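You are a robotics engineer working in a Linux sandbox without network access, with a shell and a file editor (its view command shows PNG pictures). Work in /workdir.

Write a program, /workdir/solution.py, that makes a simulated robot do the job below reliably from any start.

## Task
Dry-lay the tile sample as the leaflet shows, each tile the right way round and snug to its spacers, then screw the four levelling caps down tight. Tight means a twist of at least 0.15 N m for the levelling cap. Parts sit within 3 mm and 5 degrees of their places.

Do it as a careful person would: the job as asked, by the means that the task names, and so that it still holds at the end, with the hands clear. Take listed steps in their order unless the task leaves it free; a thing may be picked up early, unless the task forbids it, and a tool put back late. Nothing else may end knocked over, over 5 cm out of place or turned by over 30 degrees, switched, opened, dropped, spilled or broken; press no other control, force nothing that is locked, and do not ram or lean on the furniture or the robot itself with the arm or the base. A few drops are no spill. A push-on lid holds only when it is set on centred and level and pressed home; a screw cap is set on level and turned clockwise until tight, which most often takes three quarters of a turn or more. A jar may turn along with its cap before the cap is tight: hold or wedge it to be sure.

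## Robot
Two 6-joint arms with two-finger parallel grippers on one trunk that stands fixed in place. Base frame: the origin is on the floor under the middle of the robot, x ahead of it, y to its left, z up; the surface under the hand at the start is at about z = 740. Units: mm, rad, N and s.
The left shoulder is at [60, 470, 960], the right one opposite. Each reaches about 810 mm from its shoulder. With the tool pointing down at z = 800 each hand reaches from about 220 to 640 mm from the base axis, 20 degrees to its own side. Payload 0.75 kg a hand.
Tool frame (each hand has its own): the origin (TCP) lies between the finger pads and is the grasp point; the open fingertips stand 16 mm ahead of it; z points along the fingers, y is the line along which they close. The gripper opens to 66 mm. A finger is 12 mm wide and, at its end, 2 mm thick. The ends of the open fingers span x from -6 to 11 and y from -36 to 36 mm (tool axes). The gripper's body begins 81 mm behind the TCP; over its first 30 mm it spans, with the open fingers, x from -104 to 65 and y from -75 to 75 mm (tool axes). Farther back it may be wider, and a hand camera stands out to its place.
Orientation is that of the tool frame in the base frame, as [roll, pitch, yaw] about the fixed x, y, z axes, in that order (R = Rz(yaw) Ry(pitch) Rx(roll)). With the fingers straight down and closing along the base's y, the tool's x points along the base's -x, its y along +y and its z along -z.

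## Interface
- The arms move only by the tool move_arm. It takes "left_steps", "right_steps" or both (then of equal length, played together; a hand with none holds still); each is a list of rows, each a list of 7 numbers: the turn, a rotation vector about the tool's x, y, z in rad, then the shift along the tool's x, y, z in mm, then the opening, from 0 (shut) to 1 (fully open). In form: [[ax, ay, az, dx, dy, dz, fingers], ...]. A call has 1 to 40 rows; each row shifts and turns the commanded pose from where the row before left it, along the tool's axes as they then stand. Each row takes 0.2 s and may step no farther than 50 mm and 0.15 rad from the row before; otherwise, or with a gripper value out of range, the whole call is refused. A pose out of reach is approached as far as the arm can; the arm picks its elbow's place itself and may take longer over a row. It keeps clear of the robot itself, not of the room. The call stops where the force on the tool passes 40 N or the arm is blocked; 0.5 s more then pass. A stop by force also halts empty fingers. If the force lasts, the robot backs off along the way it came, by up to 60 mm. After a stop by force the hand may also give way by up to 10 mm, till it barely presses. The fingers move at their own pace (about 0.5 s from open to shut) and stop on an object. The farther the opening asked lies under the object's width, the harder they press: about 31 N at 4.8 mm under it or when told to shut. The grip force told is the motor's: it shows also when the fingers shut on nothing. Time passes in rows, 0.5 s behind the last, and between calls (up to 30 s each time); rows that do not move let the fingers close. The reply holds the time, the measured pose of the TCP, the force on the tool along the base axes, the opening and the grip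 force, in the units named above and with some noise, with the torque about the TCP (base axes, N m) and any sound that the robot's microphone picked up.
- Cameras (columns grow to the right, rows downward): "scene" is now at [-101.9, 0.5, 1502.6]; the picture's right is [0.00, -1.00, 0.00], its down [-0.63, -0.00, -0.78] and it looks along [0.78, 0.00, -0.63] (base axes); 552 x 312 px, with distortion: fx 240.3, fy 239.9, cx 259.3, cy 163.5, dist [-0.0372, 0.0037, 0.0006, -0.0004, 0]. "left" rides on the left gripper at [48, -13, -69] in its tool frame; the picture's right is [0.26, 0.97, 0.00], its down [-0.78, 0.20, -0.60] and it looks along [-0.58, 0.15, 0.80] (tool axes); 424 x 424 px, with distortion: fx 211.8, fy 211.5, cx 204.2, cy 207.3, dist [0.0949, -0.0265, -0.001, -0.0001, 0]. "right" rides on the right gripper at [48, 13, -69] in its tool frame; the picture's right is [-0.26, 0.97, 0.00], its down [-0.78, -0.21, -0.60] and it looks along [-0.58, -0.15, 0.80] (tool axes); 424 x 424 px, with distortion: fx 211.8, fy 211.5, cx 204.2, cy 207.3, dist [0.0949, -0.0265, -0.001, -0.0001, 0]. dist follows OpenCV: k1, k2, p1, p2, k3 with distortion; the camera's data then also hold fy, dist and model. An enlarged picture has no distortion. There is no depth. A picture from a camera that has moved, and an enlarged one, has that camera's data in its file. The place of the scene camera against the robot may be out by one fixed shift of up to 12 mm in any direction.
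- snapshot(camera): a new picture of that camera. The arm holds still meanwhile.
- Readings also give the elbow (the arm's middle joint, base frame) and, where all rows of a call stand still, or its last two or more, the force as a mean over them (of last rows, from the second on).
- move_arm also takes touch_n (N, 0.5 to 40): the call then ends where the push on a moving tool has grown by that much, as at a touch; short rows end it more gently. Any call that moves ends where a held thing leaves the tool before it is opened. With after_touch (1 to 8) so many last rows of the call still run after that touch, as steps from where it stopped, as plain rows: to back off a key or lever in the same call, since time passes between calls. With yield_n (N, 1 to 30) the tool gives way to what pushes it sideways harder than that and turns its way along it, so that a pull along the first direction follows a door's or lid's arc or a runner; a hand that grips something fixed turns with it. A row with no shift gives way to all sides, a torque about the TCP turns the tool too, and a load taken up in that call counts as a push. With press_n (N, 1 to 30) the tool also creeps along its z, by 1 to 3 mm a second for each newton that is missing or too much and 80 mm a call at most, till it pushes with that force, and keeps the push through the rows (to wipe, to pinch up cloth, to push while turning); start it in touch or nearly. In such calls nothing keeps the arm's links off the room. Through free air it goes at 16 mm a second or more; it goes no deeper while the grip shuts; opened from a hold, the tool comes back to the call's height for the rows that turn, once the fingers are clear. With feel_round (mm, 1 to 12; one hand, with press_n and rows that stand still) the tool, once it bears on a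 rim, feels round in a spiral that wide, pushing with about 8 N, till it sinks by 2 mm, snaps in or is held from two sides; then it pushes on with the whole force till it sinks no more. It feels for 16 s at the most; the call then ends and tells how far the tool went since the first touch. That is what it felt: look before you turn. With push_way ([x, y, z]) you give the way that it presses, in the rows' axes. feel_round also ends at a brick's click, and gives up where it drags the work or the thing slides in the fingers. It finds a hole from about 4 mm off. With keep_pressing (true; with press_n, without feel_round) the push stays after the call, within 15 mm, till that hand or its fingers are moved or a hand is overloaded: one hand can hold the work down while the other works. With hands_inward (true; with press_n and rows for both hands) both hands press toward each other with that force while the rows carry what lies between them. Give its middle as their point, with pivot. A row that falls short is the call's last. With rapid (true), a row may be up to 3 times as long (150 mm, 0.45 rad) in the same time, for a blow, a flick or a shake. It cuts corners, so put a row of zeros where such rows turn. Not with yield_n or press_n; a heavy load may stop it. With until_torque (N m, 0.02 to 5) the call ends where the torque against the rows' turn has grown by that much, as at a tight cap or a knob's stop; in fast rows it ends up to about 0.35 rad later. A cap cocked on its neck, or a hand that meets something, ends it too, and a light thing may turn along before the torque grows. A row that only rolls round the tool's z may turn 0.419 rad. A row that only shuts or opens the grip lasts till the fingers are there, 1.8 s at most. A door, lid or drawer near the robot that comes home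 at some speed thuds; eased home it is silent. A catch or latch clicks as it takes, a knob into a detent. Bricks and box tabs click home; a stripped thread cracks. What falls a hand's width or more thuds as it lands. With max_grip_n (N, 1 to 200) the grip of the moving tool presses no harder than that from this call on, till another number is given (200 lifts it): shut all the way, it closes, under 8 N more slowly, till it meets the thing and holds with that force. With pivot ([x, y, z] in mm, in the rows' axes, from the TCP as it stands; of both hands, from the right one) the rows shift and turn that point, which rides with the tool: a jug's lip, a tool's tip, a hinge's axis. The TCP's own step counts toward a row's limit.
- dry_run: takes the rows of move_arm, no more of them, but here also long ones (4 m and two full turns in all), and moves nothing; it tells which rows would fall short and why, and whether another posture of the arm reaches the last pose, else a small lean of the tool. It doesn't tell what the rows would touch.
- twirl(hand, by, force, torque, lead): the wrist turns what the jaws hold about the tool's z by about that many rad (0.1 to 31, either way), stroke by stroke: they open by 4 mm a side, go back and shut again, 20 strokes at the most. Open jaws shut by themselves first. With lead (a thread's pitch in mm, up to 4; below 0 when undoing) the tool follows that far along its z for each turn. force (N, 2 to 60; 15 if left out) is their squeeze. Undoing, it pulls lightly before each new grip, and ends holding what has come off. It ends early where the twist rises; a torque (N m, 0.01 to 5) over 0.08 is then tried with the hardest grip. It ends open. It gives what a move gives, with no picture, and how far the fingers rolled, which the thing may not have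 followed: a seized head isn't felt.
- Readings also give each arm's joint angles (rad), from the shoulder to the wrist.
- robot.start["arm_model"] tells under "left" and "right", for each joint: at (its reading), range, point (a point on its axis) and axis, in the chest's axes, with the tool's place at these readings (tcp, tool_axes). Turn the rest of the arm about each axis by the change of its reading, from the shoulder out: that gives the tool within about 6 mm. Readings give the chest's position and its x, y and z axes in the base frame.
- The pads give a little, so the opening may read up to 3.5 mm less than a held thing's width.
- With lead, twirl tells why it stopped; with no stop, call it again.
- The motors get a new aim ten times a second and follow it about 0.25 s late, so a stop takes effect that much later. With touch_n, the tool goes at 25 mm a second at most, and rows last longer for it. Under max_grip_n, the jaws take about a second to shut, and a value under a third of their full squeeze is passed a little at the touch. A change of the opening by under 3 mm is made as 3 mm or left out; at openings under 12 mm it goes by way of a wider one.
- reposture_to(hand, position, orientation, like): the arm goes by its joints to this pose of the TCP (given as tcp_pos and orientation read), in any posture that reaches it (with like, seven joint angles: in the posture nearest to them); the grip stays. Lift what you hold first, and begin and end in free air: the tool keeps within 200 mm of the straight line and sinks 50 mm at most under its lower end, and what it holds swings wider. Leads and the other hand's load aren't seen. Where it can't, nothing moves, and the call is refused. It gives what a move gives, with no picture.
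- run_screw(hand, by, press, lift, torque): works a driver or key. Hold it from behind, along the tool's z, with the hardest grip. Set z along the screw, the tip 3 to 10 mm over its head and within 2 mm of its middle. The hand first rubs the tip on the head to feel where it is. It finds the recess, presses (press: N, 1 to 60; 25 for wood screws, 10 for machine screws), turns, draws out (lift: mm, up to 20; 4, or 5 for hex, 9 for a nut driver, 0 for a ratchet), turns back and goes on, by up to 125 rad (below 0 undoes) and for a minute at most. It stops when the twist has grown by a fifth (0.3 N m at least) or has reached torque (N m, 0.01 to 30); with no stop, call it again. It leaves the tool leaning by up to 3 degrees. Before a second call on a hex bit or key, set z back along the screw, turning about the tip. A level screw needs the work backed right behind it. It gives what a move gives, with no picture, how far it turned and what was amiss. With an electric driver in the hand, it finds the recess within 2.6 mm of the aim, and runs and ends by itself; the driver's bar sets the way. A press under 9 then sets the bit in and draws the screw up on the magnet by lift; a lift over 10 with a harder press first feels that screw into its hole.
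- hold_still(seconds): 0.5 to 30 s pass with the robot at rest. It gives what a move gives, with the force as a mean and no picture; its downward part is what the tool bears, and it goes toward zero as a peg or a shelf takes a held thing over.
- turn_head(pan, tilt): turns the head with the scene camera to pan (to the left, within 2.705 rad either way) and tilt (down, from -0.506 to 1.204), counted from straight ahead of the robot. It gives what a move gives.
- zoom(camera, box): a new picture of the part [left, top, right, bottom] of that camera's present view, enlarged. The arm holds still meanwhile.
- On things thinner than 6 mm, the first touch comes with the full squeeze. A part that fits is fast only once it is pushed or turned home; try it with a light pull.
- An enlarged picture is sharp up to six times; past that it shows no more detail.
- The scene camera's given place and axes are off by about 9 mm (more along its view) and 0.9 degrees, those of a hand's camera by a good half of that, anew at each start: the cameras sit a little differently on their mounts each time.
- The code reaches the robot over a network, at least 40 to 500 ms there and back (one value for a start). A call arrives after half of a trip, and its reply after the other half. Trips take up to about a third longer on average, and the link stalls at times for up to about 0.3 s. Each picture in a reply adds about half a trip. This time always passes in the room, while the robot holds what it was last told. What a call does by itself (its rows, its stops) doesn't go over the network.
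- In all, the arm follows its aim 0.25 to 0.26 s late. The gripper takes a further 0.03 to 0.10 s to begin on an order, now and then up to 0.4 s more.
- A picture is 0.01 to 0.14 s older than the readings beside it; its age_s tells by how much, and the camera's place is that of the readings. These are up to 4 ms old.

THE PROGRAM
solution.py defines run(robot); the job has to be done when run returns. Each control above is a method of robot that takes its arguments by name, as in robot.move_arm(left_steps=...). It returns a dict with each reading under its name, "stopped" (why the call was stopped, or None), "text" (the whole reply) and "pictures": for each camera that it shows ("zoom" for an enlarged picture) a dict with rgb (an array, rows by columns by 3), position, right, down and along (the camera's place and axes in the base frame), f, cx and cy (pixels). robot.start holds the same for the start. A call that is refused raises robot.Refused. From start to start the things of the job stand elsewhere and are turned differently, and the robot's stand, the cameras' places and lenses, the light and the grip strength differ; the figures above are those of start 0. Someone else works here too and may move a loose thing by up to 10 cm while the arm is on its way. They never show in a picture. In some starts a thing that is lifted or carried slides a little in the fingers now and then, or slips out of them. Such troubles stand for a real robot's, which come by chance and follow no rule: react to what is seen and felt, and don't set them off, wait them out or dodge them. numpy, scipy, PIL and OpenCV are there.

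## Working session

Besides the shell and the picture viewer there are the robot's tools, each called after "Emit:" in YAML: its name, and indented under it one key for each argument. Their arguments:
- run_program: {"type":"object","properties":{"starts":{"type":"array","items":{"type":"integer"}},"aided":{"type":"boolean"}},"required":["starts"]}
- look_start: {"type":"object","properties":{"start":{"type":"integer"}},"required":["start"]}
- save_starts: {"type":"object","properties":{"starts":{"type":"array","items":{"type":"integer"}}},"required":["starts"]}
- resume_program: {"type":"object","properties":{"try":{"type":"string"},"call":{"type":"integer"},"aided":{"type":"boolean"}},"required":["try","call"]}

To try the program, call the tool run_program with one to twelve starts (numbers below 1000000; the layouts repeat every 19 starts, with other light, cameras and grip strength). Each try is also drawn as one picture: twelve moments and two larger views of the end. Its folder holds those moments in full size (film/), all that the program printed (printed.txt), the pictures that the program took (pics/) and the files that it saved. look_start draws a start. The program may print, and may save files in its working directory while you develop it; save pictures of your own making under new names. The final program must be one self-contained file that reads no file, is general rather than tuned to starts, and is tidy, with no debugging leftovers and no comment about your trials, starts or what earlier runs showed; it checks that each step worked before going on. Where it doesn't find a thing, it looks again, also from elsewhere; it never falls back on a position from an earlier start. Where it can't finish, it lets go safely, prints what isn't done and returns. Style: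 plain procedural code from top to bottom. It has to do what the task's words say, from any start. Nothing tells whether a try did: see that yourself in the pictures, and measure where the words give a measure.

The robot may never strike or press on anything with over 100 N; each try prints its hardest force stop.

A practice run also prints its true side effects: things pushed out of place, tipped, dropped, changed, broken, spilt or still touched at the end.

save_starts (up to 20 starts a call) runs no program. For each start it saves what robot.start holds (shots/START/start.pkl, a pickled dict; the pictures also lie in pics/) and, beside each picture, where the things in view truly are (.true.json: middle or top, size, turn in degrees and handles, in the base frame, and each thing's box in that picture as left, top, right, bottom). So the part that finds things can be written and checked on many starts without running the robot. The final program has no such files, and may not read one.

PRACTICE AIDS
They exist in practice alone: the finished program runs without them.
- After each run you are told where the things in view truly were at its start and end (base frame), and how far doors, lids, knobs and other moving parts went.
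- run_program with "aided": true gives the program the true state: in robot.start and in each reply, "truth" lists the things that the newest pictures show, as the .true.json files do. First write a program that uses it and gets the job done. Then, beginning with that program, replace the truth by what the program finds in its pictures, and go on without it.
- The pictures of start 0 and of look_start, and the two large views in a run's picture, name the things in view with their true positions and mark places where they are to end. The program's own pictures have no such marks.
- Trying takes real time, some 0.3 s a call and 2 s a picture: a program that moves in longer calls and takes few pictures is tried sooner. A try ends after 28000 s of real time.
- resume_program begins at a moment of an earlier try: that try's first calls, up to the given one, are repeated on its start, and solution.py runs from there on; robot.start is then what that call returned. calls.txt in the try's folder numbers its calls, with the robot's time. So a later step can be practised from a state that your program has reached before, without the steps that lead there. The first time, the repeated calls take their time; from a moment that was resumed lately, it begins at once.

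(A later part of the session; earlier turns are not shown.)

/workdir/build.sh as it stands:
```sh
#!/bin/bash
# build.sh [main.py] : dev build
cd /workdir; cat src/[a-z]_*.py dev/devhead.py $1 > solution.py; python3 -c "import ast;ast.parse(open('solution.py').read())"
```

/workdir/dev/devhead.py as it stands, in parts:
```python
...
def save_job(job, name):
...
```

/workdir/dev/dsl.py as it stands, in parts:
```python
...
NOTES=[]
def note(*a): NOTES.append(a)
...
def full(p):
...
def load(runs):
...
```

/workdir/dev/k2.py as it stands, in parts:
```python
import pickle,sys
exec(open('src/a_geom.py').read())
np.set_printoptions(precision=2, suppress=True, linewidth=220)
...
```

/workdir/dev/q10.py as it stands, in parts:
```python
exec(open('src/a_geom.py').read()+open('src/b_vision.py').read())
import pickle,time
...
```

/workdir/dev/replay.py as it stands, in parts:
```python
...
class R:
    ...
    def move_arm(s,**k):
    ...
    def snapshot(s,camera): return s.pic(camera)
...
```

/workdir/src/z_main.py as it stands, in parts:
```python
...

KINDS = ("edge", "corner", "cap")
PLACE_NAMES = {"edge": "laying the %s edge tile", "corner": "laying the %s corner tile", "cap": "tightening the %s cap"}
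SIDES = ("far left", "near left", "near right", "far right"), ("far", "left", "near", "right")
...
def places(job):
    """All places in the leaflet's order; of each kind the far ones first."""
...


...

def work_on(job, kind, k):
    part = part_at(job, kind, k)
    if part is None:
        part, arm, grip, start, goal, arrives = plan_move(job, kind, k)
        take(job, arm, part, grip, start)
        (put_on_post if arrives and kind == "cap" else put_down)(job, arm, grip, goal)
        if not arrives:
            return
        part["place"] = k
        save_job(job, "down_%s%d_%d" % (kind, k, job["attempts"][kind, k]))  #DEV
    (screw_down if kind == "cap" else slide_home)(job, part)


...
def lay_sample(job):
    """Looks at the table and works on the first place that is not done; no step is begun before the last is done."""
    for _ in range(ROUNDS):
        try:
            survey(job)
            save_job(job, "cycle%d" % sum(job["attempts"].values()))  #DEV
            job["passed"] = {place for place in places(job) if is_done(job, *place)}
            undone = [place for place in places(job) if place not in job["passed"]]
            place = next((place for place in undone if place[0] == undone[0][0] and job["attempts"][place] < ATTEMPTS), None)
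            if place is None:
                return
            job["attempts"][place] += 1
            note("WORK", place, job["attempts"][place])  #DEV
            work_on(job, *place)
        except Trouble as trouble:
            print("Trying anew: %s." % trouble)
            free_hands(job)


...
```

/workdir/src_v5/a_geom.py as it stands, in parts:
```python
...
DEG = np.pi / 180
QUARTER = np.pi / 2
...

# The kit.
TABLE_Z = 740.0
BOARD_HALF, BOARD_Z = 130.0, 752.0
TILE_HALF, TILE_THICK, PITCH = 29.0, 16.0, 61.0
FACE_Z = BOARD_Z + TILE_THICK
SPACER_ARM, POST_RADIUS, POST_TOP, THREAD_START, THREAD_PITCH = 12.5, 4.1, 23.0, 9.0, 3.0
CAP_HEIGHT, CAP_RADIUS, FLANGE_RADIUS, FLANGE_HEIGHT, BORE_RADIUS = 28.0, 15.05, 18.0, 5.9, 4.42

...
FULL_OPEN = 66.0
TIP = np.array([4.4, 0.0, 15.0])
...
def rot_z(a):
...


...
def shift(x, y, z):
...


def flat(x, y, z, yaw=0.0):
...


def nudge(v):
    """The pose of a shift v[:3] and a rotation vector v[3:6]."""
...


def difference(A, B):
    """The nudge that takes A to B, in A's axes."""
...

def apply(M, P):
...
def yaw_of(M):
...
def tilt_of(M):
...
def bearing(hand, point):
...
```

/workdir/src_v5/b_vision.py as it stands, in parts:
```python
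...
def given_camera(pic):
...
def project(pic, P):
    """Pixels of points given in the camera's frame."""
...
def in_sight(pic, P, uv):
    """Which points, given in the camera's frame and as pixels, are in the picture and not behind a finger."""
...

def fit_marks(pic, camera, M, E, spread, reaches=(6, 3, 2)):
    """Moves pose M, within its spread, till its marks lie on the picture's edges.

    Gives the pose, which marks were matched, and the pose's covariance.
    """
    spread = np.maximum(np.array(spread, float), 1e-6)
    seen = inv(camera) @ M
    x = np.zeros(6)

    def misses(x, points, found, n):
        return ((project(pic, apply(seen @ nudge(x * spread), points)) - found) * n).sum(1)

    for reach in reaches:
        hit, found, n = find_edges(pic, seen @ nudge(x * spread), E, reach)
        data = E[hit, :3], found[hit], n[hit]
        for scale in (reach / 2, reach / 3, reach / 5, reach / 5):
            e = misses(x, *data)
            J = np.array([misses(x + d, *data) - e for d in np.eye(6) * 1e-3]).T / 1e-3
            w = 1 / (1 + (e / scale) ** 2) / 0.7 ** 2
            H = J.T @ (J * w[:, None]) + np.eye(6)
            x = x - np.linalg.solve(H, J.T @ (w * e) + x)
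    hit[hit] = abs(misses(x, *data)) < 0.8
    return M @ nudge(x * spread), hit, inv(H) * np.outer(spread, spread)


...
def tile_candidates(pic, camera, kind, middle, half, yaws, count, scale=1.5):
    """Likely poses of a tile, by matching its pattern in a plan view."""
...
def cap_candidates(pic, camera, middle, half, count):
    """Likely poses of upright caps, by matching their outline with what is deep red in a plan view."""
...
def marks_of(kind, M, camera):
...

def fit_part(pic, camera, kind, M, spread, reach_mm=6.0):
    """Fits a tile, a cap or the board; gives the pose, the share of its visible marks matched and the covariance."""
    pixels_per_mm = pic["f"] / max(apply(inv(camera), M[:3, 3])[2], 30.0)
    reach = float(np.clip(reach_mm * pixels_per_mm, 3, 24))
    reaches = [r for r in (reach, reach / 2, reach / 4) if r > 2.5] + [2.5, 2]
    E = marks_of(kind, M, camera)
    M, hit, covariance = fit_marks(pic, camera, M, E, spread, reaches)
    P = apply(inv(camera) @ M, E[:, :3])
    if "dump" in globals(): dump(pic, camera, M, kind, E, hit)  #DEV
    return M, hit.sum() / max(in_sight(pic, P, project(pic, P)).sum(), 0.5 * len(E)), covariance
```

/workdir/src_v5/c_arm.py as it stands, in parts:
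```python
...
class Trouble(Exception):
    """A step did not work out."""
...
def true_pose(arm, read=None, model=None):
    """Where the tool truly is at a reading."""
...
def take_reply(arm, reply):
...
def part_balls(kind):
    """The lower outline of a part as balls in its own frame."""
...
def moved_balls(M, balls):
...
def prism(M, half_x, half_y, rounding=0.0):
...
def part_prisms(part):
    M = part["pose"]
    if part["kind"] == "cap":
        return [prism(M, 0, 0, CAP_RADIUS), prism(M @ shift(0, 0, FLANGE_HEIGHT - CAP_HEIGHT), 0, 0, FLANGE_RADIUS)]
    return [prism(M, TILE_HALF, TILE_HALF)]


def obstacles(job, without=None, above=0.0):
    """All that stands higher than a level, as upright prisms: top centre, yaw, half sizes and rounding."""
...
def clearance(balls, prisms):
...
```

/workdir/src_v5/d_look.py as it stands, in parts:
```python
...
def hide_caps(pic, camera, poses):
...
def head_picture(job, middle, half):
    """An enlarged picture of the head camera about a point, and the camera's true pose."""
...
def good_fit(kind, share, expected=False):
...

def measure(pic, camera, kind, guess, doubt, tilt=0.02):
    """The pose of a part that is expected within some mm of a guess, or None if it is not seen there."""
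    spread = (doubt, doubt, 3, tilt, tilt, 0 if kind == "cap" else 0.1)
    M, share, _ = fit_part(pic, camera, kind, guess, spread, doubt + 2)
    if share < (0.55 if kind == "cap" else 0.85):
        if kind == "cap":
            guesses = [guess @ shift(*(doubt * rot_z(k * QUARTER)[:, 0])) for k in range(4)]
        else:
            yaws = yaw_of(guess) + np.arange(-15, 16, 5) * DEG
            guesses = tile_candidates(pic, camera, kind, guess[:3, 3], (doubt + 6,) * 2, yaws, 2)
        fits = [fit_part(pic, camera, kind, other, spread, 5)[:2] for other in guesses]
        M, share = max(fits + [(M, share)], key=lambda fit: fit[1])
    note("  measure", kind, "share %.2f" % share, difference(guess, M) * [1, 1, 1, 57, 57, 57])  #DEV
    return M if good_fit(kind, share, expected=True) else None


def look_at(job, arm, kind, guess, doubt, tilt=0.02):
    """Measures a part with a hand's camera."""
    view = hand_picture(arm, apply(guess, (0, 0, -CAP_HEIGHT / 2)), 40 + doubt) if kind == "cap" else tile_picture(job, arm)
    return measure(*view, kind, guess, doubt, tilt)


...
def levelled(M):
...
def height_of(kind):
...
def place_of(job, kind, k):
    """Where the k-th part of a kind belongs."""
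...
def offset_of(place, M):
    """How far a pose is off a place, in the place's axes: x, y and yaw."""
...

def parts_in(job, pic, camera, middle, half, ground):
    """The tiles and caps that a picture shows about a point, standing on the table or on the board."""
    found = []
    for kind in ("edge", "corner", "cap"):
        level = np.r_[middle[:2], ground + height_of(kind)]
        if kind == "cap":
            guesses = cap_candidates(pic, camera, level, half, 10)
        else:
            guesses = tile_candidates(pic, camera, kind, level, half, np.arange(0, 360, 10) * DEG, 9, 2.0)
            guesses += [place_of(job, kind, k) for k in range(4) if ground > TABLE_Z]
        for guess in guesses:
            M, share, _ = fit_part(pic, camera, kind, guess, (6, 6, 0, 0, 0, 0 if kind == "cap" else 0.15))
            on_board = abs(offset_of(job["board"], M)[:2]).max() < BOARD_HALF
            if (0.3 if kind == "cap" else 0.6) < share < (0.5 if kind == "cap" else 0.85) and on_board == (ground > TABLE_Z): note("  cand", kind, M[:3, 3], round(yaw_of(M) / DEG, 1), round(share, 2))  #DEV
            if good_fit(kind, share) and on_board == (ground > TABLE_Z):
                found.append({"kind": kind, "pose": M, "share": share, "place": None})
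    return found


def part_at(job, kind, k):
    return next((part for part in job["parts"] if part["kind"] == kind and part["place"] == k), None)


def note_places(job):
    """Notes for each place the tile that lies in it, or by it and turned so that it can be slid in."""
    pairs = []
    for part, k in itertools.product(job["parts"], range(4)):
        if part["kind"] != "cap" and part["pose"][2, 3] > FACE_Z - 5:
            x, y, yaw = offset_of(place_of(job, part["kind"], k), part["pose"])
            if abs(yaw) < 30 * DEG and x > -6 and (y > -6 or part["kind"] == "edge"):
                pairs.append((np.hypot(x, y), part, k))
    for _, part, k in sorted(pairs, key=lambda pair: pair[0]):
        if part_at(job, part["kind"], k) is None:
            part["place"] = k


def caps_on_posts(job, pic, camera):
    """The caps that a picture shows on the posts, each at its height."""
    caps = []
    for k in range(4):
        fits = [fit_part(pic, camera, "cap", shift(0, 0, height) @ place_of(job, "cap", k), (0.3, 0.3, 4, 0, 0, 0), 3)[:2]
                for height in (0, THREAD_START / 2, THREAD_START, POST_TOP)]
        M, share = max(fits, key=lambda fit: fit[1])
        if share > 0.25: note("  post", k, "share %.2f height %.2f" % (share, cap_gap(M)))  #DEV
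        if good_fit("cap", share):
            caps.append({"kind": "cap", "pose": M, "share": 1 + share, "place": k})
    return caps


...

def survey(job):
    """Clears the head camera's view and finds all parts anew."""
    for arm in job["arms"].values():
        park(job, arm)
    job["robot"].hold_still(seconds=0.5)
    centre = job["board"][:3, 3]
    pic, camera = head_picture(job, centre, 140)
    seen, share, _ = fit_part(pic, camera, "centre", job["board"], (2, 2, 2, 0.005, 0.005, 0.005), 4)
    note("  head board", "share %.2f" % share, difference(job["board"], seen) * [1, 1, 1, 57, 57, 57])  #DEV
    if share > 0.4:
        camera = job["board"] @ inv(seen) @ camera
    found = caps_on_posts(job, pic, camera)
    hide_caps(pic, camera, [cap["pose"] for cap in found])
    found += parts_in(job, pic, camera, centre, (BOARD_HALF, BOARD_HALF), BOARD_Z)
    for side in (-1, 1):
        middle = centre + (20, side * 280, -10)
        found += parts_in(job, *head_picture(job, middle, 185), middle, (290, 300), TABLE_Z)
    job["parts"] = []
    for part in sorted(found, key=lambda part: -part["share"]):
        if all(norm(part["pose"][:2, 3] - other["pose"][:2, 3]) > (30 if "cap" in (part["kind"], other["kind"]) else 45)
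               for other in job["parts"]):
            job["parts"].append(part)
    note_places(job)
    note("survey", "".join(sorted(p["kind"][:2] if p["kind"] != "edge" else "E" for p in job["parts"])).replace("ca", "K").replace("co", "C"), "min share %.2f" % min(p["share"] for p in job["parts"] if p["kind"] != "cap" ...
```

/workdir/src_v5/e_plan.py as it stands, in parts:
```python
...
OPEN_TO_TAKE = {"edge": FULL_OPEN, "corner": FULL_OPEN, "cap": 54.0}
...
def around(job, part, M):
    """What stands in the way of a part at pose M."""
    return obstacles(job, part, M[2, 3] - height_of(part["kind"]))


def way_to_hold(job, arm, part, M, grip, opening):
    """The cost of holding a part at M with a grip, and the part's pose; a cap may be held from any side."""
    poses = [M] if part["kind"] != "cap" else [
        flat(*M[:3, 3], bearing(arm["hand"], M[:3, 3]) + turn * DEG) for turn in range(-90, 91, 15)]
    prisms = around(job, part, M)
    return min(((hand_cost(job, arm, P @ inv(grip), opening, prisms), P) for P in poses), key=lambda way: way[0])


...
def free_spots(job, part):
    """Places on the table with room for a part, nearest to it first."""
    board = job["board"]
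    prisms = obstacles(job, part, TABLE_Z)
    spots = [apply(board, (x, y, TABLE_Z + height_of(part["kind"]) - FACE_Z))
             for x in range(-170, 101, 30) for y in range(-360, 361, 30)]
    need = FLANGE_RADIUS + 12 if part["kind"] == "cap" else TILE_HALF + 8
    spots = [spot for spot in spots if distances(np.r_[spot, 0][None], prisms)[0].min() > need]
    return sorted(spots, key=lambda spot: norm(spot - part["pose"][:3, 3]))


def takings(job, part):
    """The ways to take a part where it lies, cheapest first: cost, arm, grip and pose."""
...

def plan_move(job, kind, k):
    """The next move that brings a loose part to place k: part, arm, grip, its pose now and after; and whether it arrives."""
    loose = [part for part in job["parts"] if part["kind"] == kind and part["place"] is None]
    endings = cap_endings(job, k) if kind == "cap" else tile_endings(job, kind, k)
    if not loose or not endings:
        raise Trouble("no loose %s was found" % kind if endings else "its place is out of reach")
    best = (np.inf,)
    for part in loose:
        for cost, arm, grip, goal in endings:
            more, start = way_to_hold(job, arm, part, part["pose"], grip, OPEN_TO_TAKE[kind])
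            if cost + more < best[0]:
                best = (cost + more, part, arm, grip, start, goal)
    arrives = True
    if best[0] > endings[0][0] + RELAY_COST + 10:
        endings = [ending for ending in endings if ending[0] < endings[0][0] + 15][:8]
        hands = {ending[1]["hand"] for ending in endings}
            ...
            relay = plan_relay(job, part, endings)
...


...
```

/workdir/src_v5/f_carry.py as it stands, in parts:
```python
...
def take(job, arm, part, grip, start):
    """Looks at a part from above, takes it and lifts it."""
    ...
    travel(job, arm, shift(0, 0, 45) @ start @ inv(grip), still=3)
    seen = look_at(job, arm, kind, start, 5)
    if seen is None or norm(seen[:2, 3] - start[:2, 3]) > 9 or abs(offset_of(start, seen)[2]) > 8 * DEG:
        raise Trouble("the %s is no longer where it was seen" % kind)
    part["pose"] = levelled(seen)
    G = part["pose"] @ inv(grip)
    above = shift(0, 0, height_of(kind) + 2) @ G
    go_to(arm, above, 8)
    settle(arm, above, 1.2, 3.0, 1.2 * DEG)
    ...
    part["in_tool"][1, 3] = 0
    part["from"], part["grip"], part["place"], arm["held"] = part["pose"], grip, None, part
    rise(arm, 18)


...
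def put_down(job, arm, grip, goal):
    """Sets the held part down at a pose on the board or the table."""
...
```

View /workdir/t.png

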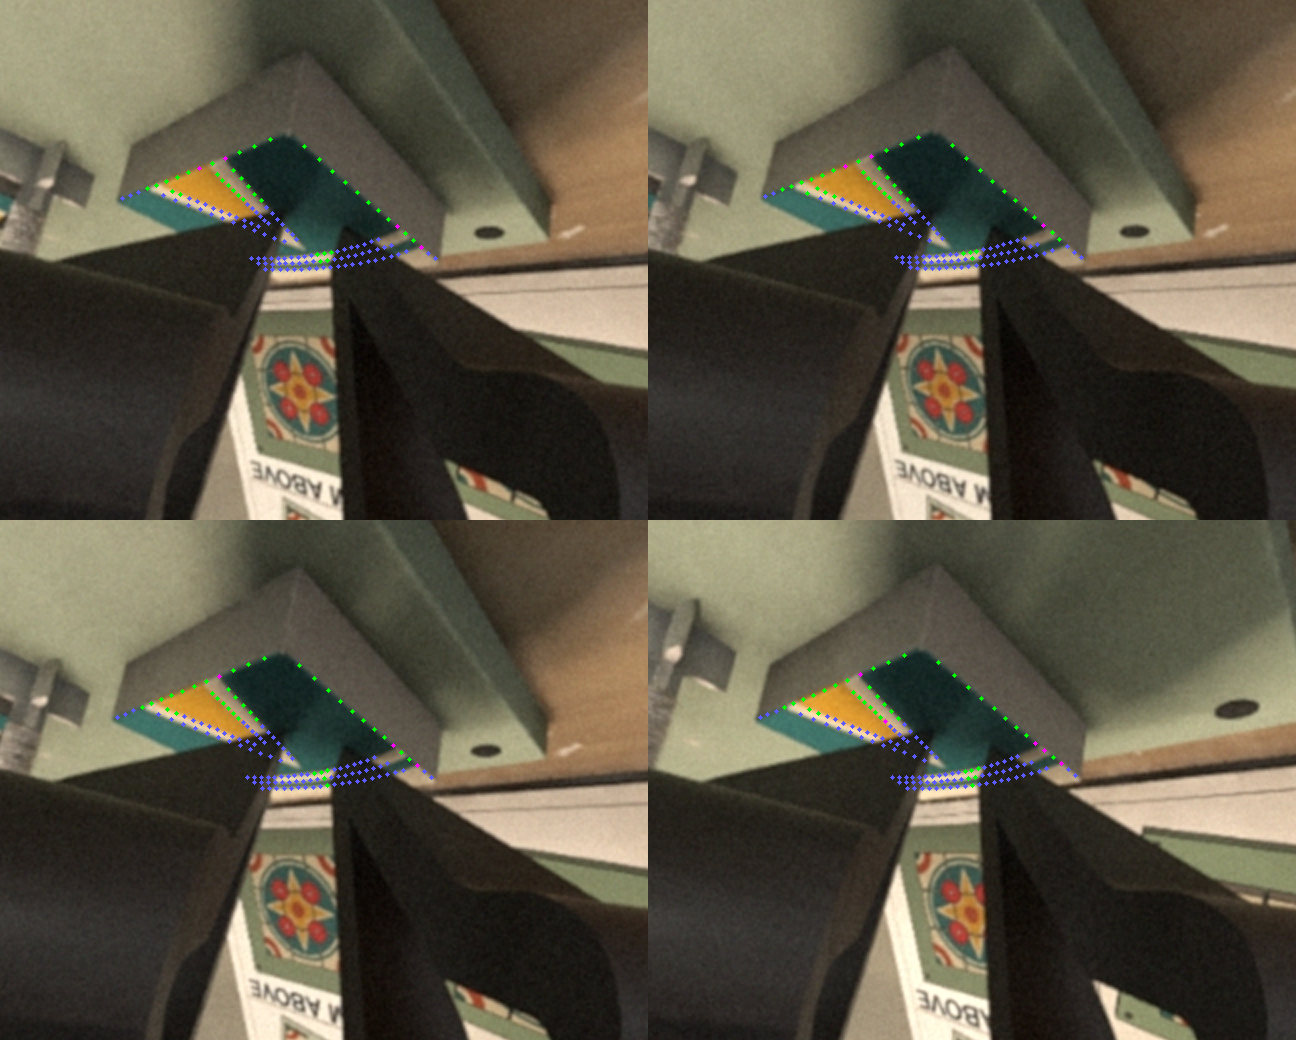

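```bash
cd /workdir && python3 - <<'E'
p='src/b_vision.py'; s=open(p).read()
s=s.replace("def fit_marks(pic, camera, M, E, spread, reaches=(6, 3, 2)):","def fit_marks(pic, camera, M, E, spread, reaches):")
s=s.replace("    hit[hit] = abs(misses(x, *data)) < 0.8\n","    hit[hit] = abs(misses(x, *data)) < 0.4 * reach\n")
a=s.index("def fit_part(")
s=s[:a]+'''def fit_part(pic, camera, kind, M, spread, reach_mm=6.0, least_in_sight=0.5):
    """Fits a tile, a cap or the board; gives the pose, the share of its visible marks matched and the covariance."""
    pixels_per_mm = pic["f"] / max(apply(inv(camera), M[:3, 3])[2], 30.0)
    reach = float(np.clip(reach_mm * pixels_per_mm, 3, 24))
    finest = max(2.0, KNURL * pixels_per_mm * (kind == "cap"))
    reaches = [r for r in (reach, reach / 2, reach / 4) if r > 1.25 * finest] + [1.25 * finest, finest]
    E = marks_of(kind, M, camera)
    M, hit, covariance = fit_marks(pic, camera, M, E, spread, reaches)
    P = apply(inv(camera) @ M, E[:, :3])
    return M, hit.sum() / max(in_sight(pic, P, project(pic, P)).sum(), least_in_sight * len(E)), covariance
'''
open(p,'w').write(s)
p='src/a_geom.py'; s=open(p).read()
s=s.replace("CAP_HEIGHT, CAP_RADIUS, FLANGE_RADIUS, FLANGE_HEIGHT, BORE_RADIUS = 28.0, 15.05, 18.0, 5.9, 4.42","CAP_HEIGHT, CAP_RADIUS, KNURL, FLANGE_RADIUS, FLANGE_HEIGHT, BORE_RADIUS = 28.0, 15.05, 0.8, 18.0, 5.9, 4.42")
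open(p,'w').write(s)
p='src/d_look.py'; s=open(p).read()
a=s.index("def measure("); b=s.index("def look_at(")
s=s[:a]+'''def measure(pic, camera, kind, guess, doubt, tilt=0.02):
    """The pose of a part that is expected within some mm of a guess, or None if it is not seen there."""
    spread = (doubt, doubt, 3, tilt, tilt, 0 if kind == "cap" else 0.1)
    fits = [fit_part(pic, camera, kind, guess, spread, doubt + 2, 0.35)]
    if kind == "cap":
        guesses = [guess] + [guess @ shift(*(doubt * rot_z(k * QUARTER)[:, 0])) for k in range(4) if fits[0][1] < 0.6]
        guesses = [fit_part(pic, camera, kind, other, (doubt, doubt, 0, 0, 0, 0), 5)[0] for other in guesses]
        fits += [fit_part(pic, camera, kind, other, spread, 1.5) for other in guesses]
    elif fits[0][1] < 0.85:
        yaws = yaw_of(guess) + np.arange(-15, 16, 5) * DEG
        guesses = tile_candidates(pic, camera, kind, guess[:3, 3], (doubt + 6,) * 2, yaws, 2)
        fits += [fit_part(pic, camera, kind, other, spread, 5, 0.35) for other in guesses]
    M, share, _ = max(fits, key=lambda fit: fit[1])
    note("  measure", kind, "share %.2f" % share, difference(guess, M) * [1, 1, 1, 57, 57, 57])  #DEV
    return M if good_fit(kind, share, expected=True) else None


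'''+s[b:]
open(p,'w').write(s)
E
cat > dev/c3.py <<'E'
exec(open('/workdir/dev/dsl.py').read())
D=[e for e in load(sys.argv[1:]) if e[0]=='measure']
for _,p,cam,kind,guess,doubt,tilt,M0,fn in D:
    if kind!='cap' and M0 is not None: continue
    M=measure(full(p),cam,kind,guess,doubt,tilt)
    print(p['file'][14:],fn,kind,NOTES[-1][2],None if M is None or M0 is None else (difference(M0,M)*[1,1,1,57,57,57])[:5].round(1), NOTES[-1][3][:5].round(1))
for run,n in (('039_start10','148'),('039_start27','212'),('039_start29','186')):
    f='/workdir/runs/%s/pics/%s_zoom.png'%(run,n)
    job=pickle.load(open(sorted(glob.glob('/workdir/runs/%s/trouble*.pkl'%run))[0],'rb')); arm=job['arms']['right']
    pic=json.load(open(f[:-4]+'.json')); pic['rgb']=np.array(Image.open(f).convert('RGB')); pic['hidden']=np.zeros(pic['rgb'].shape[:2],np.uint8)
    cam=true_pose(arm, given_camera(pic) @ inv(arm["mount"])) @ nudge(arm["model"][6:12]) @ arm["mount"]
    ray=cam[:3,:3]@np.array([(212-pic['cx'])/pic['f'],(212-pic['cy'])/pic['f'],1]); mid=cam[:3,3]+ray*(754-cam[2,3])/ray[2]
    g=cap_candidates(pic,cam,np.r_[mid[:2],768],(20,20),1)[0]
    measure(pic,cam,'cap',g,5); print(*NOTES[-1])
E
python3 dev/c3.py 035_start18 035_start13 035_start9 | sed 's/  */ /g'
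```

```text
035_start18/pics/099_left.png slide_home edge share 0.78 None [ 0.2 0.1 0.3 -0. 0.2]
035_start18/pics/117_left.png slide_home edge share 0.82 None [-0.6 0.3 0.5 -0. 0.3]
035_start18/pics/134_left.png slide_home edge share 0.80 None [ 0.1 0.1 0.3 -0.1 0.3]
035_start18/pics/177_left.png slide_home edge share 0.82 None [-0.1 0.5 0.1 -0.1 0.2]
035_start18/pics/810_zoom.png look_at cap share 0.90 [ 0.1 0. -0.1 -0. 0. ] [ 0.8 0.2 -0.5 -0.2 0.8]
035_start18/pics/821_zoom.png check_hold cap share 0.94 [-0. 0. -0. -0. -0.] [-0.4 0.8 0.8 -0. 0.7]
035_start18/pics/945_zoom.png look_at cap share 0.87 [-0. 0. 0. -0.1 0. ] [-0.4 -0.7 -0.9 -0.2 0.6]
035_start18/pics/952_zoom.png check_hold cap share 0.84 [-0. 0. 0. 0. -0.] [ 0.5 0.6 1.2 -0.1 0.2]
035_start18/pics/1089_zoom.png look_at cap share 0.84 [ 0. 0. -0. 0. -0.] [ 0.7 0.3 -0.4 -0.1 0.7]
035_start18/pics/1096_zoom.png check_hold cap share 0.68 [-0.1 -0. 0. -0. -0. ] [-0. 0.8 0.9 -0.1 0.3]
035_start18/pics/1229_zoom.png look_at cap share 0.90 [-0. 0. 0. -0.1 -0. ] [-0.7 -0.9 -1.1 -0.3 0.7]
035_start18/pics/1236_zoom.png check_hold cap share 0.85 [-0. 0. -0. 0. -0.] [ 1.1 0.5 1.4 -0.2 0. ]
035_start13/pics/713_zoom.png look_at cap share 0.85 [ 0. -0. -0. 0. -0.] [ 0.7 0.4 -0.3 0. 0.5]
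035_start13/pics/721_zoom.png check_hold cap share 0.83 [-0. 0. 0. 0. -0.] [-0.4 -0.2 -0.1 0.2 0.2]
035_start13/pics/830_zoom.png look_at cap share 0.88 [ 0. -0. -0. 0. 0.] [-0.1 0.2 -1.1 0.1 0.6]
035_start13/pics/836_zoom.png check_hold cap share 0.87 [-0. 0. -0. -0. -0.] [-0.4 0.6 0.1 -0. 0.6]
035_start13/pics/956_zoom.png look_at cap share 0.86 [ 0. 0. -0. -0. 0.] [ 0.8 0.1 -0.3 -0.3 0.6]
035_start13/pics/965_zoom.png check_hold cap share 0.69 [-0. -0. 0. -0. -0.] [-0.2 -0.5 0.4 -0.2 0.4]
035_start13/pics/1098_zoom.png look_at cap share 0.92 [ 0. -0. -0. 0.1 -0. ] [-0.5 0.4 -1. -0. 0.4]
035_start13/pics/1104_zoom.png check_hold cap share 0.86 [-0. 0. 0. -0. 0.] [-0.4 0.1 -0.1 -0. 0.2]
035_start9/pics/827_zoom.png look_at cap share 0.88 [-0. -0. -0. 0.1 -0. ] [-0.3 0.4 -1.3 -0.1 0.7]
035_start9/pics/833_zoom.png check_hold cap share 0.93 [-0. -0. 0. 0. -0.] [ 0. 0.3 0.3 -0.3 0.7]
035_start9/pics/968_zoom.png look_at cap share 0.91 [ 0. 0. -0. -0. 0.] [ 0.4 -0.1 -0.1 -0.1 0.8]
035_start9/pics/976_zoom.png check_hold cap share 0.84 [-0. 0. -0. -0. -0.] [-0.3 -0.2 0.1 -0.1 0.6]
035_start9/pics/1006_zoom.png check_hold cap share 0.87 [-0. -0. -0. 0. -0.] [ 0.1 0.1 0.5 0.2 -0.1]
035_start9/pics/1035_zoom.png check_hold cap share 0.91 [-0. 0. -0. -0. -0.] [ 0.1 0.2 -0.1 0.1 0.1]
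035_start9/pics/1189_zoom.png look_at cap share 0.85 [-0. -0. 0. 0.1 0. ] [ 0.1 0.3 -1. 0. 0.8]
035_start9/pics/1197_zoom.png check_hold cap share 0.75 [-0. -0. 0. 0. -0.1] [-0.7 0.1 0.5 0.2 0.7]
035_start9/pics/1318_zoom.png look_at cap share 0.84 [ 0. -0. -0. -0. 0.] [0.7 0.2 0.4 0.1 0.7]
035_start9/pics/1327_zoom.png check_hold cap share 0.66 [-0. -0. 0. 0. -0.1] [-0.7 0.1 0.9 0.1 0.2]
 measure cap share 0.71 [ 0.4 0.41 -1.54 -0.5 0.76 0. ]
 measure cap share 0.66 [ 0.97 1.06 -1.69 -0.72 0.19 -0. ]
 measure cap share 0.62 [ 0.69 0.15 -1.12 -0.56 0.55 0. ]
```

```bash
cd /workdir && python3 - <<'E'
p='src/d_look.py'; s=open(p).read()
a=s.index("def parts_in("); b=s.index("def part_at(")
s=s[:a]+'''def candidates(pic, camera, kind, middle, half, ground):
    level = np.r_[middle[:2], ground + height_of(kind)]
    if kind == "cap":
        return cap_candidates(pic, camera, level, half, 10)
    return tile_candidates(pic, camera, kind, level, half, np.arange(0, 360, 10) * DEG, 9, 2.0)


def add_parts(job, found):
    """Notes the parts that were found, the clearest first, unless they are known already."""
    for part in sorted(found, key=lambda part: -part["share"]):
        if not any(norm((part["pose"] - other["pose"])[:2, 3]) < (30 if "cap" in (part["kind"], other["kind"]) else 45)
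                   and (not part["askew"] or part["kind"] == other["kind"] and norm((part["pose"] - other["pose"])[:3, 3]) < 15)
                   for other in job["parts"]):
            job["parts"].append(part)


def parts_in(job, pic, camera, middle, half, ground):
    """The tiles and caps that a picture shows about a point, standing on the table or on the board."""
    found = []
    for kind in KINDS:
        guesses = candidates(pic, camera, kind, middle, half, ground)
        guesses += [place_of(job, kind, k) for k in range(4) if kind != "cap" and ground > TABLE_Z]
        for guess in guesses:
            M, share, _ = fit_part(pic, camera, kind, guess, (6, 6, 0, 0, 0, 0 if kind == "cap" else 0.15))
            on_board = abs(offset_of(job["board"], M)[:2]).max() < BOARD_HALF
            if good_fit(kind, share) and on_board == (ground > TABLE_Z):
                found.append({"kind": kind, "pose": M, "share": share, "place": None, "askew": False})
    return found


def askew_in(job, pic, camera, middle, half, kind):
    """The parts of a kind that a picture shows tilted or on top of something, as they may lie after a fall."""
    known = [project(pic, apply(inv(camera), part["pose"][:3, 3])) for part in job["parts"]]
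    spread = (15, 15, 15, 0.2, 0.2, 0 if kind == "cap" else 0.2)
    tilts = [np.r_[0, 0, 0, tilt * rot_z(k * 60 * DEG)[:, 0]] for k, tilt in [(0, 0)] + list(itertools.product(range(6), (0.25, 0.55)))]
    found = []
    for guess in candidates(pic, camera, kind, middle, half, BOARD_Z):
        P = apply(inv(camera), guess[:3, 3])
        if all(norm(project(pic, P) - pixel) * P[2] / pic["f"] > 10 for pixel in known):
            fits = [fit_part(pic, camera, kind, guess @ nudge(tilt), spread) for tilt in tilts]
            M, share, _ = fit_part(pic, camera, kind, max(fits, key=lambda fit: fit[1])[0], spread, 3)
            note("  askew", kind, M[:3, 3], "tilt %.0f share %.2f" % (tilt_of(M) / DEG, share))  #DEV
            if good_fit(kind, share) and -6 < M[2, 3] - height_of(kind) - TABLE_Z < 65 and tilt_of(M) < 55 * DEG:
                found.append({"kind": kind, "pose": M, "share": share, "place": None, "askew": True})
    return found


'''+s[b:]
s=s.replace('''if part["kind"] != "cap" and part["pose"][2, 3] > FACE_Z - 5:''','''if part["kind"] != "cap" and not part["askew"] and part["pose"][2, 3] > FACE_Z - 5:''')
s=s.replace('''"share": 1 + share, "place": k})''','''"share": 1 + share, "place": k, "askew": False})''')
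a=s.index('    found = caps_on_posts(job, pic, camera)'); b=s.index("    note_places(job)\n    note(\"survey\"")
s=s[:a]+'''    job["parts"] = caps_on_posts(job, pic, camera)
    hide_caps(pic, camera, [cap["pose"] for cap in job["parts"]])
    views = [(pic, camera, centre, (BOARD_HALF + 10,) * 2)]
    add_parts(job, parts_in(job, *views[0], BOARD_Z))
    for x, y in itertools.product((20, -150, 170), (-280, 280)):
        if missing(job):
            middle = centre + (x, y, -10)
            views.append((*head_picture(job, middle, 185), middle, (290, 300)))
            add_parts(job, parts_in(job, *views[-1], TABLE_Z))
    for view, kind in itertools.product(views, KINDS):
        if kind in missing(job):
            add_parts(job, askew_in(job, *view, kind))
'''+s[b:]
s=s.replace('''def survey(job):''','''def missing(job):
    return [kind for kind in KINDS if sum(part["kind"] == kind for part in job["parts"]) < 4]


def survey(job):''')
s=s.replace('''"min share %.2f" % min(p["share"] for p in job["parts"] if p["kind"] != "cap"),''','''"min share %.2f" % min(p["share"] for p in job["parts"] if p["kind"] != "cap"), *["ASKEW %s %s %.0f" % (p["kind"], p["pose"][:3, 3].round(), tilt_of(p["pose"]) / DEG) for p in job["parts"] if p["askew"]],''')
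open(p,'w').write(s)

p='src/a_geom.py'; s=open(p).read()
s=s.replace("# The kit.\n","# The kit.\nKINDS = (\"edge\", \"corner\", \"cap\")\n")
open(p,'w').write(s)

p='src/c_arm.py'; s=open(p).read()
s=s.replace('''    M = part["pose"]
    if part["kind"] == "cap":
        return [prism(M, 0, 0, CAP_RADIUS), prism(M @ shift(0, 0, FLANGE_HEIGHT - CAP_HEIGHT), 0, 0, FLANGE_RADIUS)]
    return [prism(M, TILE_HALF, TILE_HALF)]
''','''    M = shift(0, 0, TILE_HALF * np.sin(tilt_of(part["pose"]))) @ part["pose"]
    if part["kind"] == "cap":
        return [prism(M, 0, 0, CAP_RADIUS), prism(M @ shift(0, 0, FLANGE_HEIGHT - CAP_HEIGHT), 0, 0, FLANGE_RADIUS)]
    return [prism(M, TILE_HALF, TILE_HALF)]
''')
open(p,'w').write(s)

p='src/e_plan.py'; s=open(p).read()
s=s.replace('''    return obstacles(job, part, M[2, 3] - height_of(part["kind"]))
''','''    return obstacles(job, part, M[2, 3] - height_of(part["kind"]) - TILE_HALF * np.sin(tilt_of(M)))
''')
s=s.replace('''        flat(*M[:3, 3], bearing(arm["hand"], M[:3, 3]) + turn * DEG) for turn in range(-90, 91, 15)]''','''        M @ flat(0, 0, 0, bearing(arm["hand"], M[:3, 3]) + turn * DEG - yaw_of(M)) for turn in range(-90, 91, 15)]''')
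s=s.replace('''    prisms = obstacles(job, part, TABLE_Z)
    spots''','''    prisms = obstacles(job, part, TABLE_Z)
    if part["askew"]:
        prisms = np.vstack([prisms, prism(part["pose"], 0, 0, 2.5 * TILE_HALF)])
    spots''')
s=s.replace('''def plan_move(job, kind, k):''','''def plan_tidying(job, part):
    """The move that lays a part that lies askew on the table: arm, grip, its pose now and after."""
    spots, best = free_spots(job, part)[:12], (np.inf,)
    for cost, arm, grip, start in takings(job, part)[:8]:
        for spot, yaw in itertools.product(spots, np.arange(0, 360, 360 if part["kind"] == "cap" else 30) * DEG):
            more, goal = way_to_hold(job, arm, part, flat(*spot, yaw), grip, OPEN_TO_TAKE[part["kind"]])
            if cost + more < best[0] and clearance(moved_balls(goal, part_balls(part["kind"])), around(job, part, goal)) > 8:
                best = (cost + more, arm, grip, start, goal)
    if best[0] == np.inf:
        raise Trouble("no hand can take the %s that lies askew" % part["kind"])
    note("plan tidy", part["kind"], "cost %.1f" % best[0], best[1]["hand"], best[4][:2, 3])  #DEV
    return best[1:]


def plan_move(job, kind, k):''')
s=s.replace('''if part["kind"] == kind and part["place"] is None]''','''if part["kind"] == kind and part["place"] is None and not part["askew"]]''')
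open(p,'w').write(s)

p='src/f_carry.py'; s=open(p).read()
s=s.replace('''    seen = look_at(job, arm, kind, start, 5)
    if seen is None or norm(seen[:2, 3] - start[:2, 3]) > 9 or abs(offset_of(start, seen)[2]) > 8 * DEG:
        raise Trouble("the %s is no longer where it was seen" % kind)
    part["pose"] = levelled(seen)
    G = part["pose"] @ inv(grip)
    above = shift(0, 0, height_of(kind) + 2) @ G
''','''    doubt, tilt = (10, 0.15) if part["askew"] else (5, 0.02)
    seen = look_at(job, arm, kind, start, doubt, tilt)
    if seen is None or norm(seen[:2, 3] - start[:2, 3]) > 1.8 * doubt or abs(offset_of(start, seen)[2]) > 8 * DEG:
        raise Trouble("the %s is no longer where it was seen" % kind)
    part["pose"] = seen if tilt_of(seen) > 4 * DEG else levelled(seen)
    G = part["pose"] @ inv(grip)
    above = part["pose"] @ shift(0, 0, height_of(kind) + 2) @ inv(grip)
''')
s=s.replace('''    part["from"], part["grip"], part["place"], arm["held"] = part["pose"], grip, None, part
''','''    part["from"] = shift(0, 0, TILE_HALF * np.sin(tilt_of(part["pose"]))) @ levelled(part["pose"])
    part["grip"], part["place"], arm["held"] = grip, None, part
''')
open(p,'w').write(s)

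p='src/z_main.py'; s=open(p).read()
s=s.replace('KINDS = ("edge", "corner", "cap")\n','')
s=s.replace('''def work_on(job, kind, k):
''','''def tidy(job, part):
    """Lays a part that has fallen askew flat on the table."""
    arm, grip, start, goal = plan_tidying(job, part)
    take(job, arm, part, grip, start)
    put_down(job, arm, grip, goal)


def work_on(job, kind, k):
''')
s=s.replace('''            undone = [place for place in places(job) if place not in job["passed"]]
''','''            askew = [part for part in job["parts"] if part["askew"]]
            if askew and job["attempts"]["tidying"] < ATTEMPTS:
                job["attempts"]["tidying"] += 1
                note("WORK ('tidy', 0)")  #DEV
                tidy(job, max(askew, key=lambda part: part["pose"][2, 3]))
                continue
            undone = [place for place in places(job) if place not in job["passed"]]
''')
open(p,'w').write(s)
E
cat > dev/x6.py <<'E'
# deliberate drops in mid travel, to practise the recovery
_send, _travel = send, travel
DROP = {"on": False, "n": 0, "rng": None}
def travel(job, arm, goal, still=2):
    DROP["on"] = arm["held"] is not None and not arm["held"]["askew"] and DROP["rng"].random() < 0.6
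    return _travel(job, arm, goal, still)
def send(arm, aims, still=0):
    if DROP["on"] and len(aims) > 8:
        DROP["on"] = False
        i = int(len(aims) * DROP["rng"].uniform(0.25, 0.85))
        last, rows = arm["aim"], []
        w = arm["width"] + 9
        for k, aim in enumerate(aims[max(0, i - 36):i + 3] if False else aims[:i + 3]):
            step = difference(last, aim); n = int(np.ceil(max(norm(step[:3]) / 48, norm(step[3:]) / 0.145, 1e-3)))
            for j in range(n): rows.append([float(v) for v in (*(step[3:] / n), *(nudge(step * j / n)[:3, :3].T @ step[:3] / n), min(1, w / FULL_OPEN) * (k >= i))])
            last = aim
        for k in range(0, len(rows), 40): take_reply(arm, arm["robot"].move_arm(**{arm["hand"] + "_steps": rows[k:k + 40]}))
        arm["aim"], arm["opening"] = last, min(w, FULL_OPEN)
        print("DROPPED", arm["held"]["kind"], apply(true_pose(arm), TIP))
        raise Trouble("dropped on purpose")
    return _send(arm, aims, still)
_survey = survey
def survey(job):
    _survey(job)
    if missing(job) or any(p["askew"] for p in job["parts"]):
        save_job(job, "odd%d" % DROP["n"]); DROP["n"] += 1
        r = job["robot"].snapshot(camera="scene")
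        for t in r.get("truth", []):
            m = t.get("middle")
            if m and not (abs(m[2] - 748) < 0.8 or abs(m[2] - 760) < 0.8 or abs(m[2] - 754) < 0.8 or abs(m[2] - 782) < 0.8 or m[2] > 850): print("TRUTH", t["name"], m)
        DROP["miss"] = DROP.get("miss", 0) + 1
        if DROP["miss"] > 3: raise job["robot"].Refused("stuck")
    else: DROP["miss"] = 0
ATTEMPTS, ROUNDS = 30, 45
_run = run
def run(robot):
    DROP["rng"] = np.random.default_rng(int(robot.start["left_tcp_pos"][2] * 10))
    try:
        _run(robot)
    except Exception:
        import traceback; print(traceback.format_exc())
    finally:
        print("\n" * 3000)
E
./build.sh dev/x6.py; python3 -c "
import json;print(json.load(open('/workdir/shots/0/pics/000_scene.true.json')))" | cut -c1-500
```

```text
{'time_s': 0.0, 'things': [{'name': 'edge tile', 'centre': [435.0, 218.0, 748.0], 'size': [58.0, 58.0, 16.0], 'yaw': 168.0, 'tilt': 0, 'foot_top_z': [740.0, 756.0], 'box': [193, 225, 214, 243]}, {'name': 'corner tile', 'centre': [401.0, 310.0, 748.0], 'size': [58.0, 58.0, 16.0], 'yaw': 108.0, 'tilt': 0, 'foot_top_z': [740.0, 756.0], 'box': [168, 232, 186, 252]}, {'name': 'edge tile', 'centre': [408.0, -304.0, 748.0], 'size': [58.0, 58.0, 16.0], 'yaw': 94.0, 'tilt': 0, 'foot_top_z': [740.0, 756.0
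```

```bash
cd /workdir && python3 - <<'E'
p='src/d_look.py'; s=open(p).read()
s=s.replace('''            if good_fit(kind, share) and -6 < M[2, 3] - height_of(kind) - TABLE_Z < 65 and tilt_of(M) < 55 * DEG:
                found.append({"kind": kind, "pose": M, "share": share, "place": None, "askew": True})
''','''            laid = tilt_of(M) < 6 * DEG and any(norm((M - place_of(job, kind, k))[:3, 3]) < 8 for k in range(4))
            if good_fit(kind, share) and -6 < M[2, 3] - height_of(kind) - TABLE_Z < 65 and tilt_of(M) < 55 * DEG and not laid:
                found.append({"kind": kind, "pose": M, "share": share, "place": None, "askew": True})
''')
open(p,'w').write(s)
p='dev/x6.py'; s=open(p).read()
a=s.index('            m = t.get("middle")'); b=s.index('        DROP["miss"] = DROP.get')
s=s[:a]+'''            m = t["centre"]
            if t["name"] != "leaflet" and (t["tilt"] > 1 or m[2] not in (748, 760, 754, 782)): print("TRUTH", t["name"], m, t["tilt"])
'''+s[b:]
open(p,'w').write(s)
E
./build.sh dev/x6.py
```

```text
(no output)
```

Emit:
run_program:
  starts: [7,11,12]
  aided: true

```text
start 7: the program ran to its end; ended at 1106 s after 661 calls; force stops 0; side effects: none; picture: runs/043_start7/film.png
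truly, at the start (base frame, mm): edge tile middle [368.0, 139.0, 748.0], turned -114.0 degrees; corner tile middle [400.0, 303.0, 748.0], turned 13.0 degrees; edge tile middle [375.0, -381.0, 748.0], turned -158.0 degrees; corner tile middle [372.0, -196.0, 748.0], turned 177.0 degrees; edge tile middle [568.0, 351.0, 748.0], turned -150.0 degrees; corner tile middle [539.0, 162.0, 748.0], turned -178.0 degrees; edge tile middle [510.0, -211.0, 748.0], turned -94.0 degrees; corner tile middle [479.0, -375.0, 748.0], turned -48.0 degrees; levelling cap middle [603.0, 276.0, 754.0], turned 172.0 degrees; levelling cap middle [642.0, 174.0, 754.0], turned -117.0 degrees; levelling cap middle [610.0, -242.0, 754.0], turned 82.0 degrees; levelling cap middle [598.0, -330.0, 754.0], turned 47.0 degrees
truly, at the end (base frame, mm): edge tile middle [490.0, 31.0, 760.0], turned 0.0 degrees; corner tile middle [550.0, 31.0, 760.0], turned 0.0 degrees; edge tile middle [490.0, -91.0, 760.0], turned -180.0 degrees; corner tile middle [429.0, -91.0, 760.0], turned -180.0 degrees; edge tile middle [429.0, -30.0, 760.0], turned 89.0 degrees; corner tile middle [429.0, 30.0, 760.0], turned 90.0 degrees; edge tile middle [551.0, -31.0, 760.0], turned -90.0 degrees; corner tile middle [551.0, -91.0, 760.0], turned -89.0 degrees; levelling cap middle [520.0, 0.0, 782.0], turned 93.0 degrees; levelling cap middle [642.0, 174.0, 754.0], turned -117.0 degrees; levelling cap middle [610.0, -242.0, 754.0], turned 82.0 degrees; levelling cap middle [548.0, -108.0, 782.0], turned 43.0 degrees

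start 11: the program ran to its end; ended at 577 s after 291 calls; force stops 0; side effects: none; picture: runs/043_start11/film.png
truly, at the start (base frame, mm): edge tile middle [382.0, 210.0, 748.0], turned -22.0 degrees; corner tile middle [437.0, 409.0, 748.0], turned 67.0 degrees; edge tile middle [414.0, -426.0, 748.0], turned 89.0 degrees; corner tile middle [382.0, -244.0, 748.0], turned -40.0 degrees; edge tile middle [392.0, 307.0, 748.0], turned -156.0 degrees; corner tile middle [492.0, 168.0, 748.0], turned -142.0 degrees; edge tile middle [481.0, -256.0, 748.0], turned 5.0 degrees; corner tile middle [505.0, -396.0, 748.0], turned -2.0 degrees; levelling cap middle [517.0, 382.0, 754.0], turned -173.0 degrees; levelling cap middle [688.0, 240.0, 754.0], turned -138.0 degrees; levelling cap middle [588.0, -241.0, 754.0], turned -129.0 degrees; levelling cap middle [585.0, -423.0, 754.0], turned -49.0 degrees
truly, at the end (base frame, mm): edge tile middle [460.0, 106.0, 762.0], turned -6.0 degrees; corner tile middle [437.0, 409.0, 748.0], turned 67.0 degrees; edge tile middle [414.0, -426.0, 748.0], turned 89.0 degrees; corner tile middle [382.0, -244.0, 748.0], turned -40.0 degrees; edge tile middle [452.0, 86.0, 777.0], turned 28.0 degrees; corner tile middle [492.0, 167.0, 748.0], turned -142.0 degrees; edge tile middle [551.0, -30.0, 760.0], turned -90.0 degrees; corner tile middle [505.0, -396.0, 748.0], turned -2.0 degrees; levelling cap middle [517.0, 382.0, 754.0], turned -173.0 degrees; levelling cap middle [688.0, 240.0, 754.0], turned -138.0 degrees; levelling cap middle [588.0, -241.0, 754.0], turned -129.0 degrees; levelling cap middle [585.0, -423.0, 754.0], turned -49.0 degrees

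start 12: the program ran to its end; ended at 2369 s after 1394 calls; force stops 0; side effects: none; picture: runs/043_start12/film.png
truly, at the start (base frame, mm): edge tile middle [384.0, 160.0, 748.0], turned -17.0 degrees; corner tile middle [367.0, 291.0, 748.0], turned 86.0 degrees; edge tile middle [392.0, -388.0, 748.0], turned -57.0 degrees; corner tile middle [445.0, -292.0, 748.0], turned 89.0 degrees; edge tile middle [564.0, 204.0, 748.0], turned 89.0 degrees; corner tile middle [481.0, 212.0, 748.0], turned 70.0 degrees; edge tile middle [527.0, -283.0, 748.0], turned 0.0 degrees; corner tile middle [502.0, -392.0, 748.0], turned 62.0 degrees; levelling cap middle [648.0, 272.0, 754.0], turned -114.0 degrees; levelling cap middle [548.0, 71.0, 754.0], turned -40.0 degrees; levelling cap middle [727.0, -294.0, 754.0], turned 140.0 degrees; levelling cap middle [620.0, -339.0, 754.0], turned 113.0 degrees
truly, at the end (base frame, mm):
```

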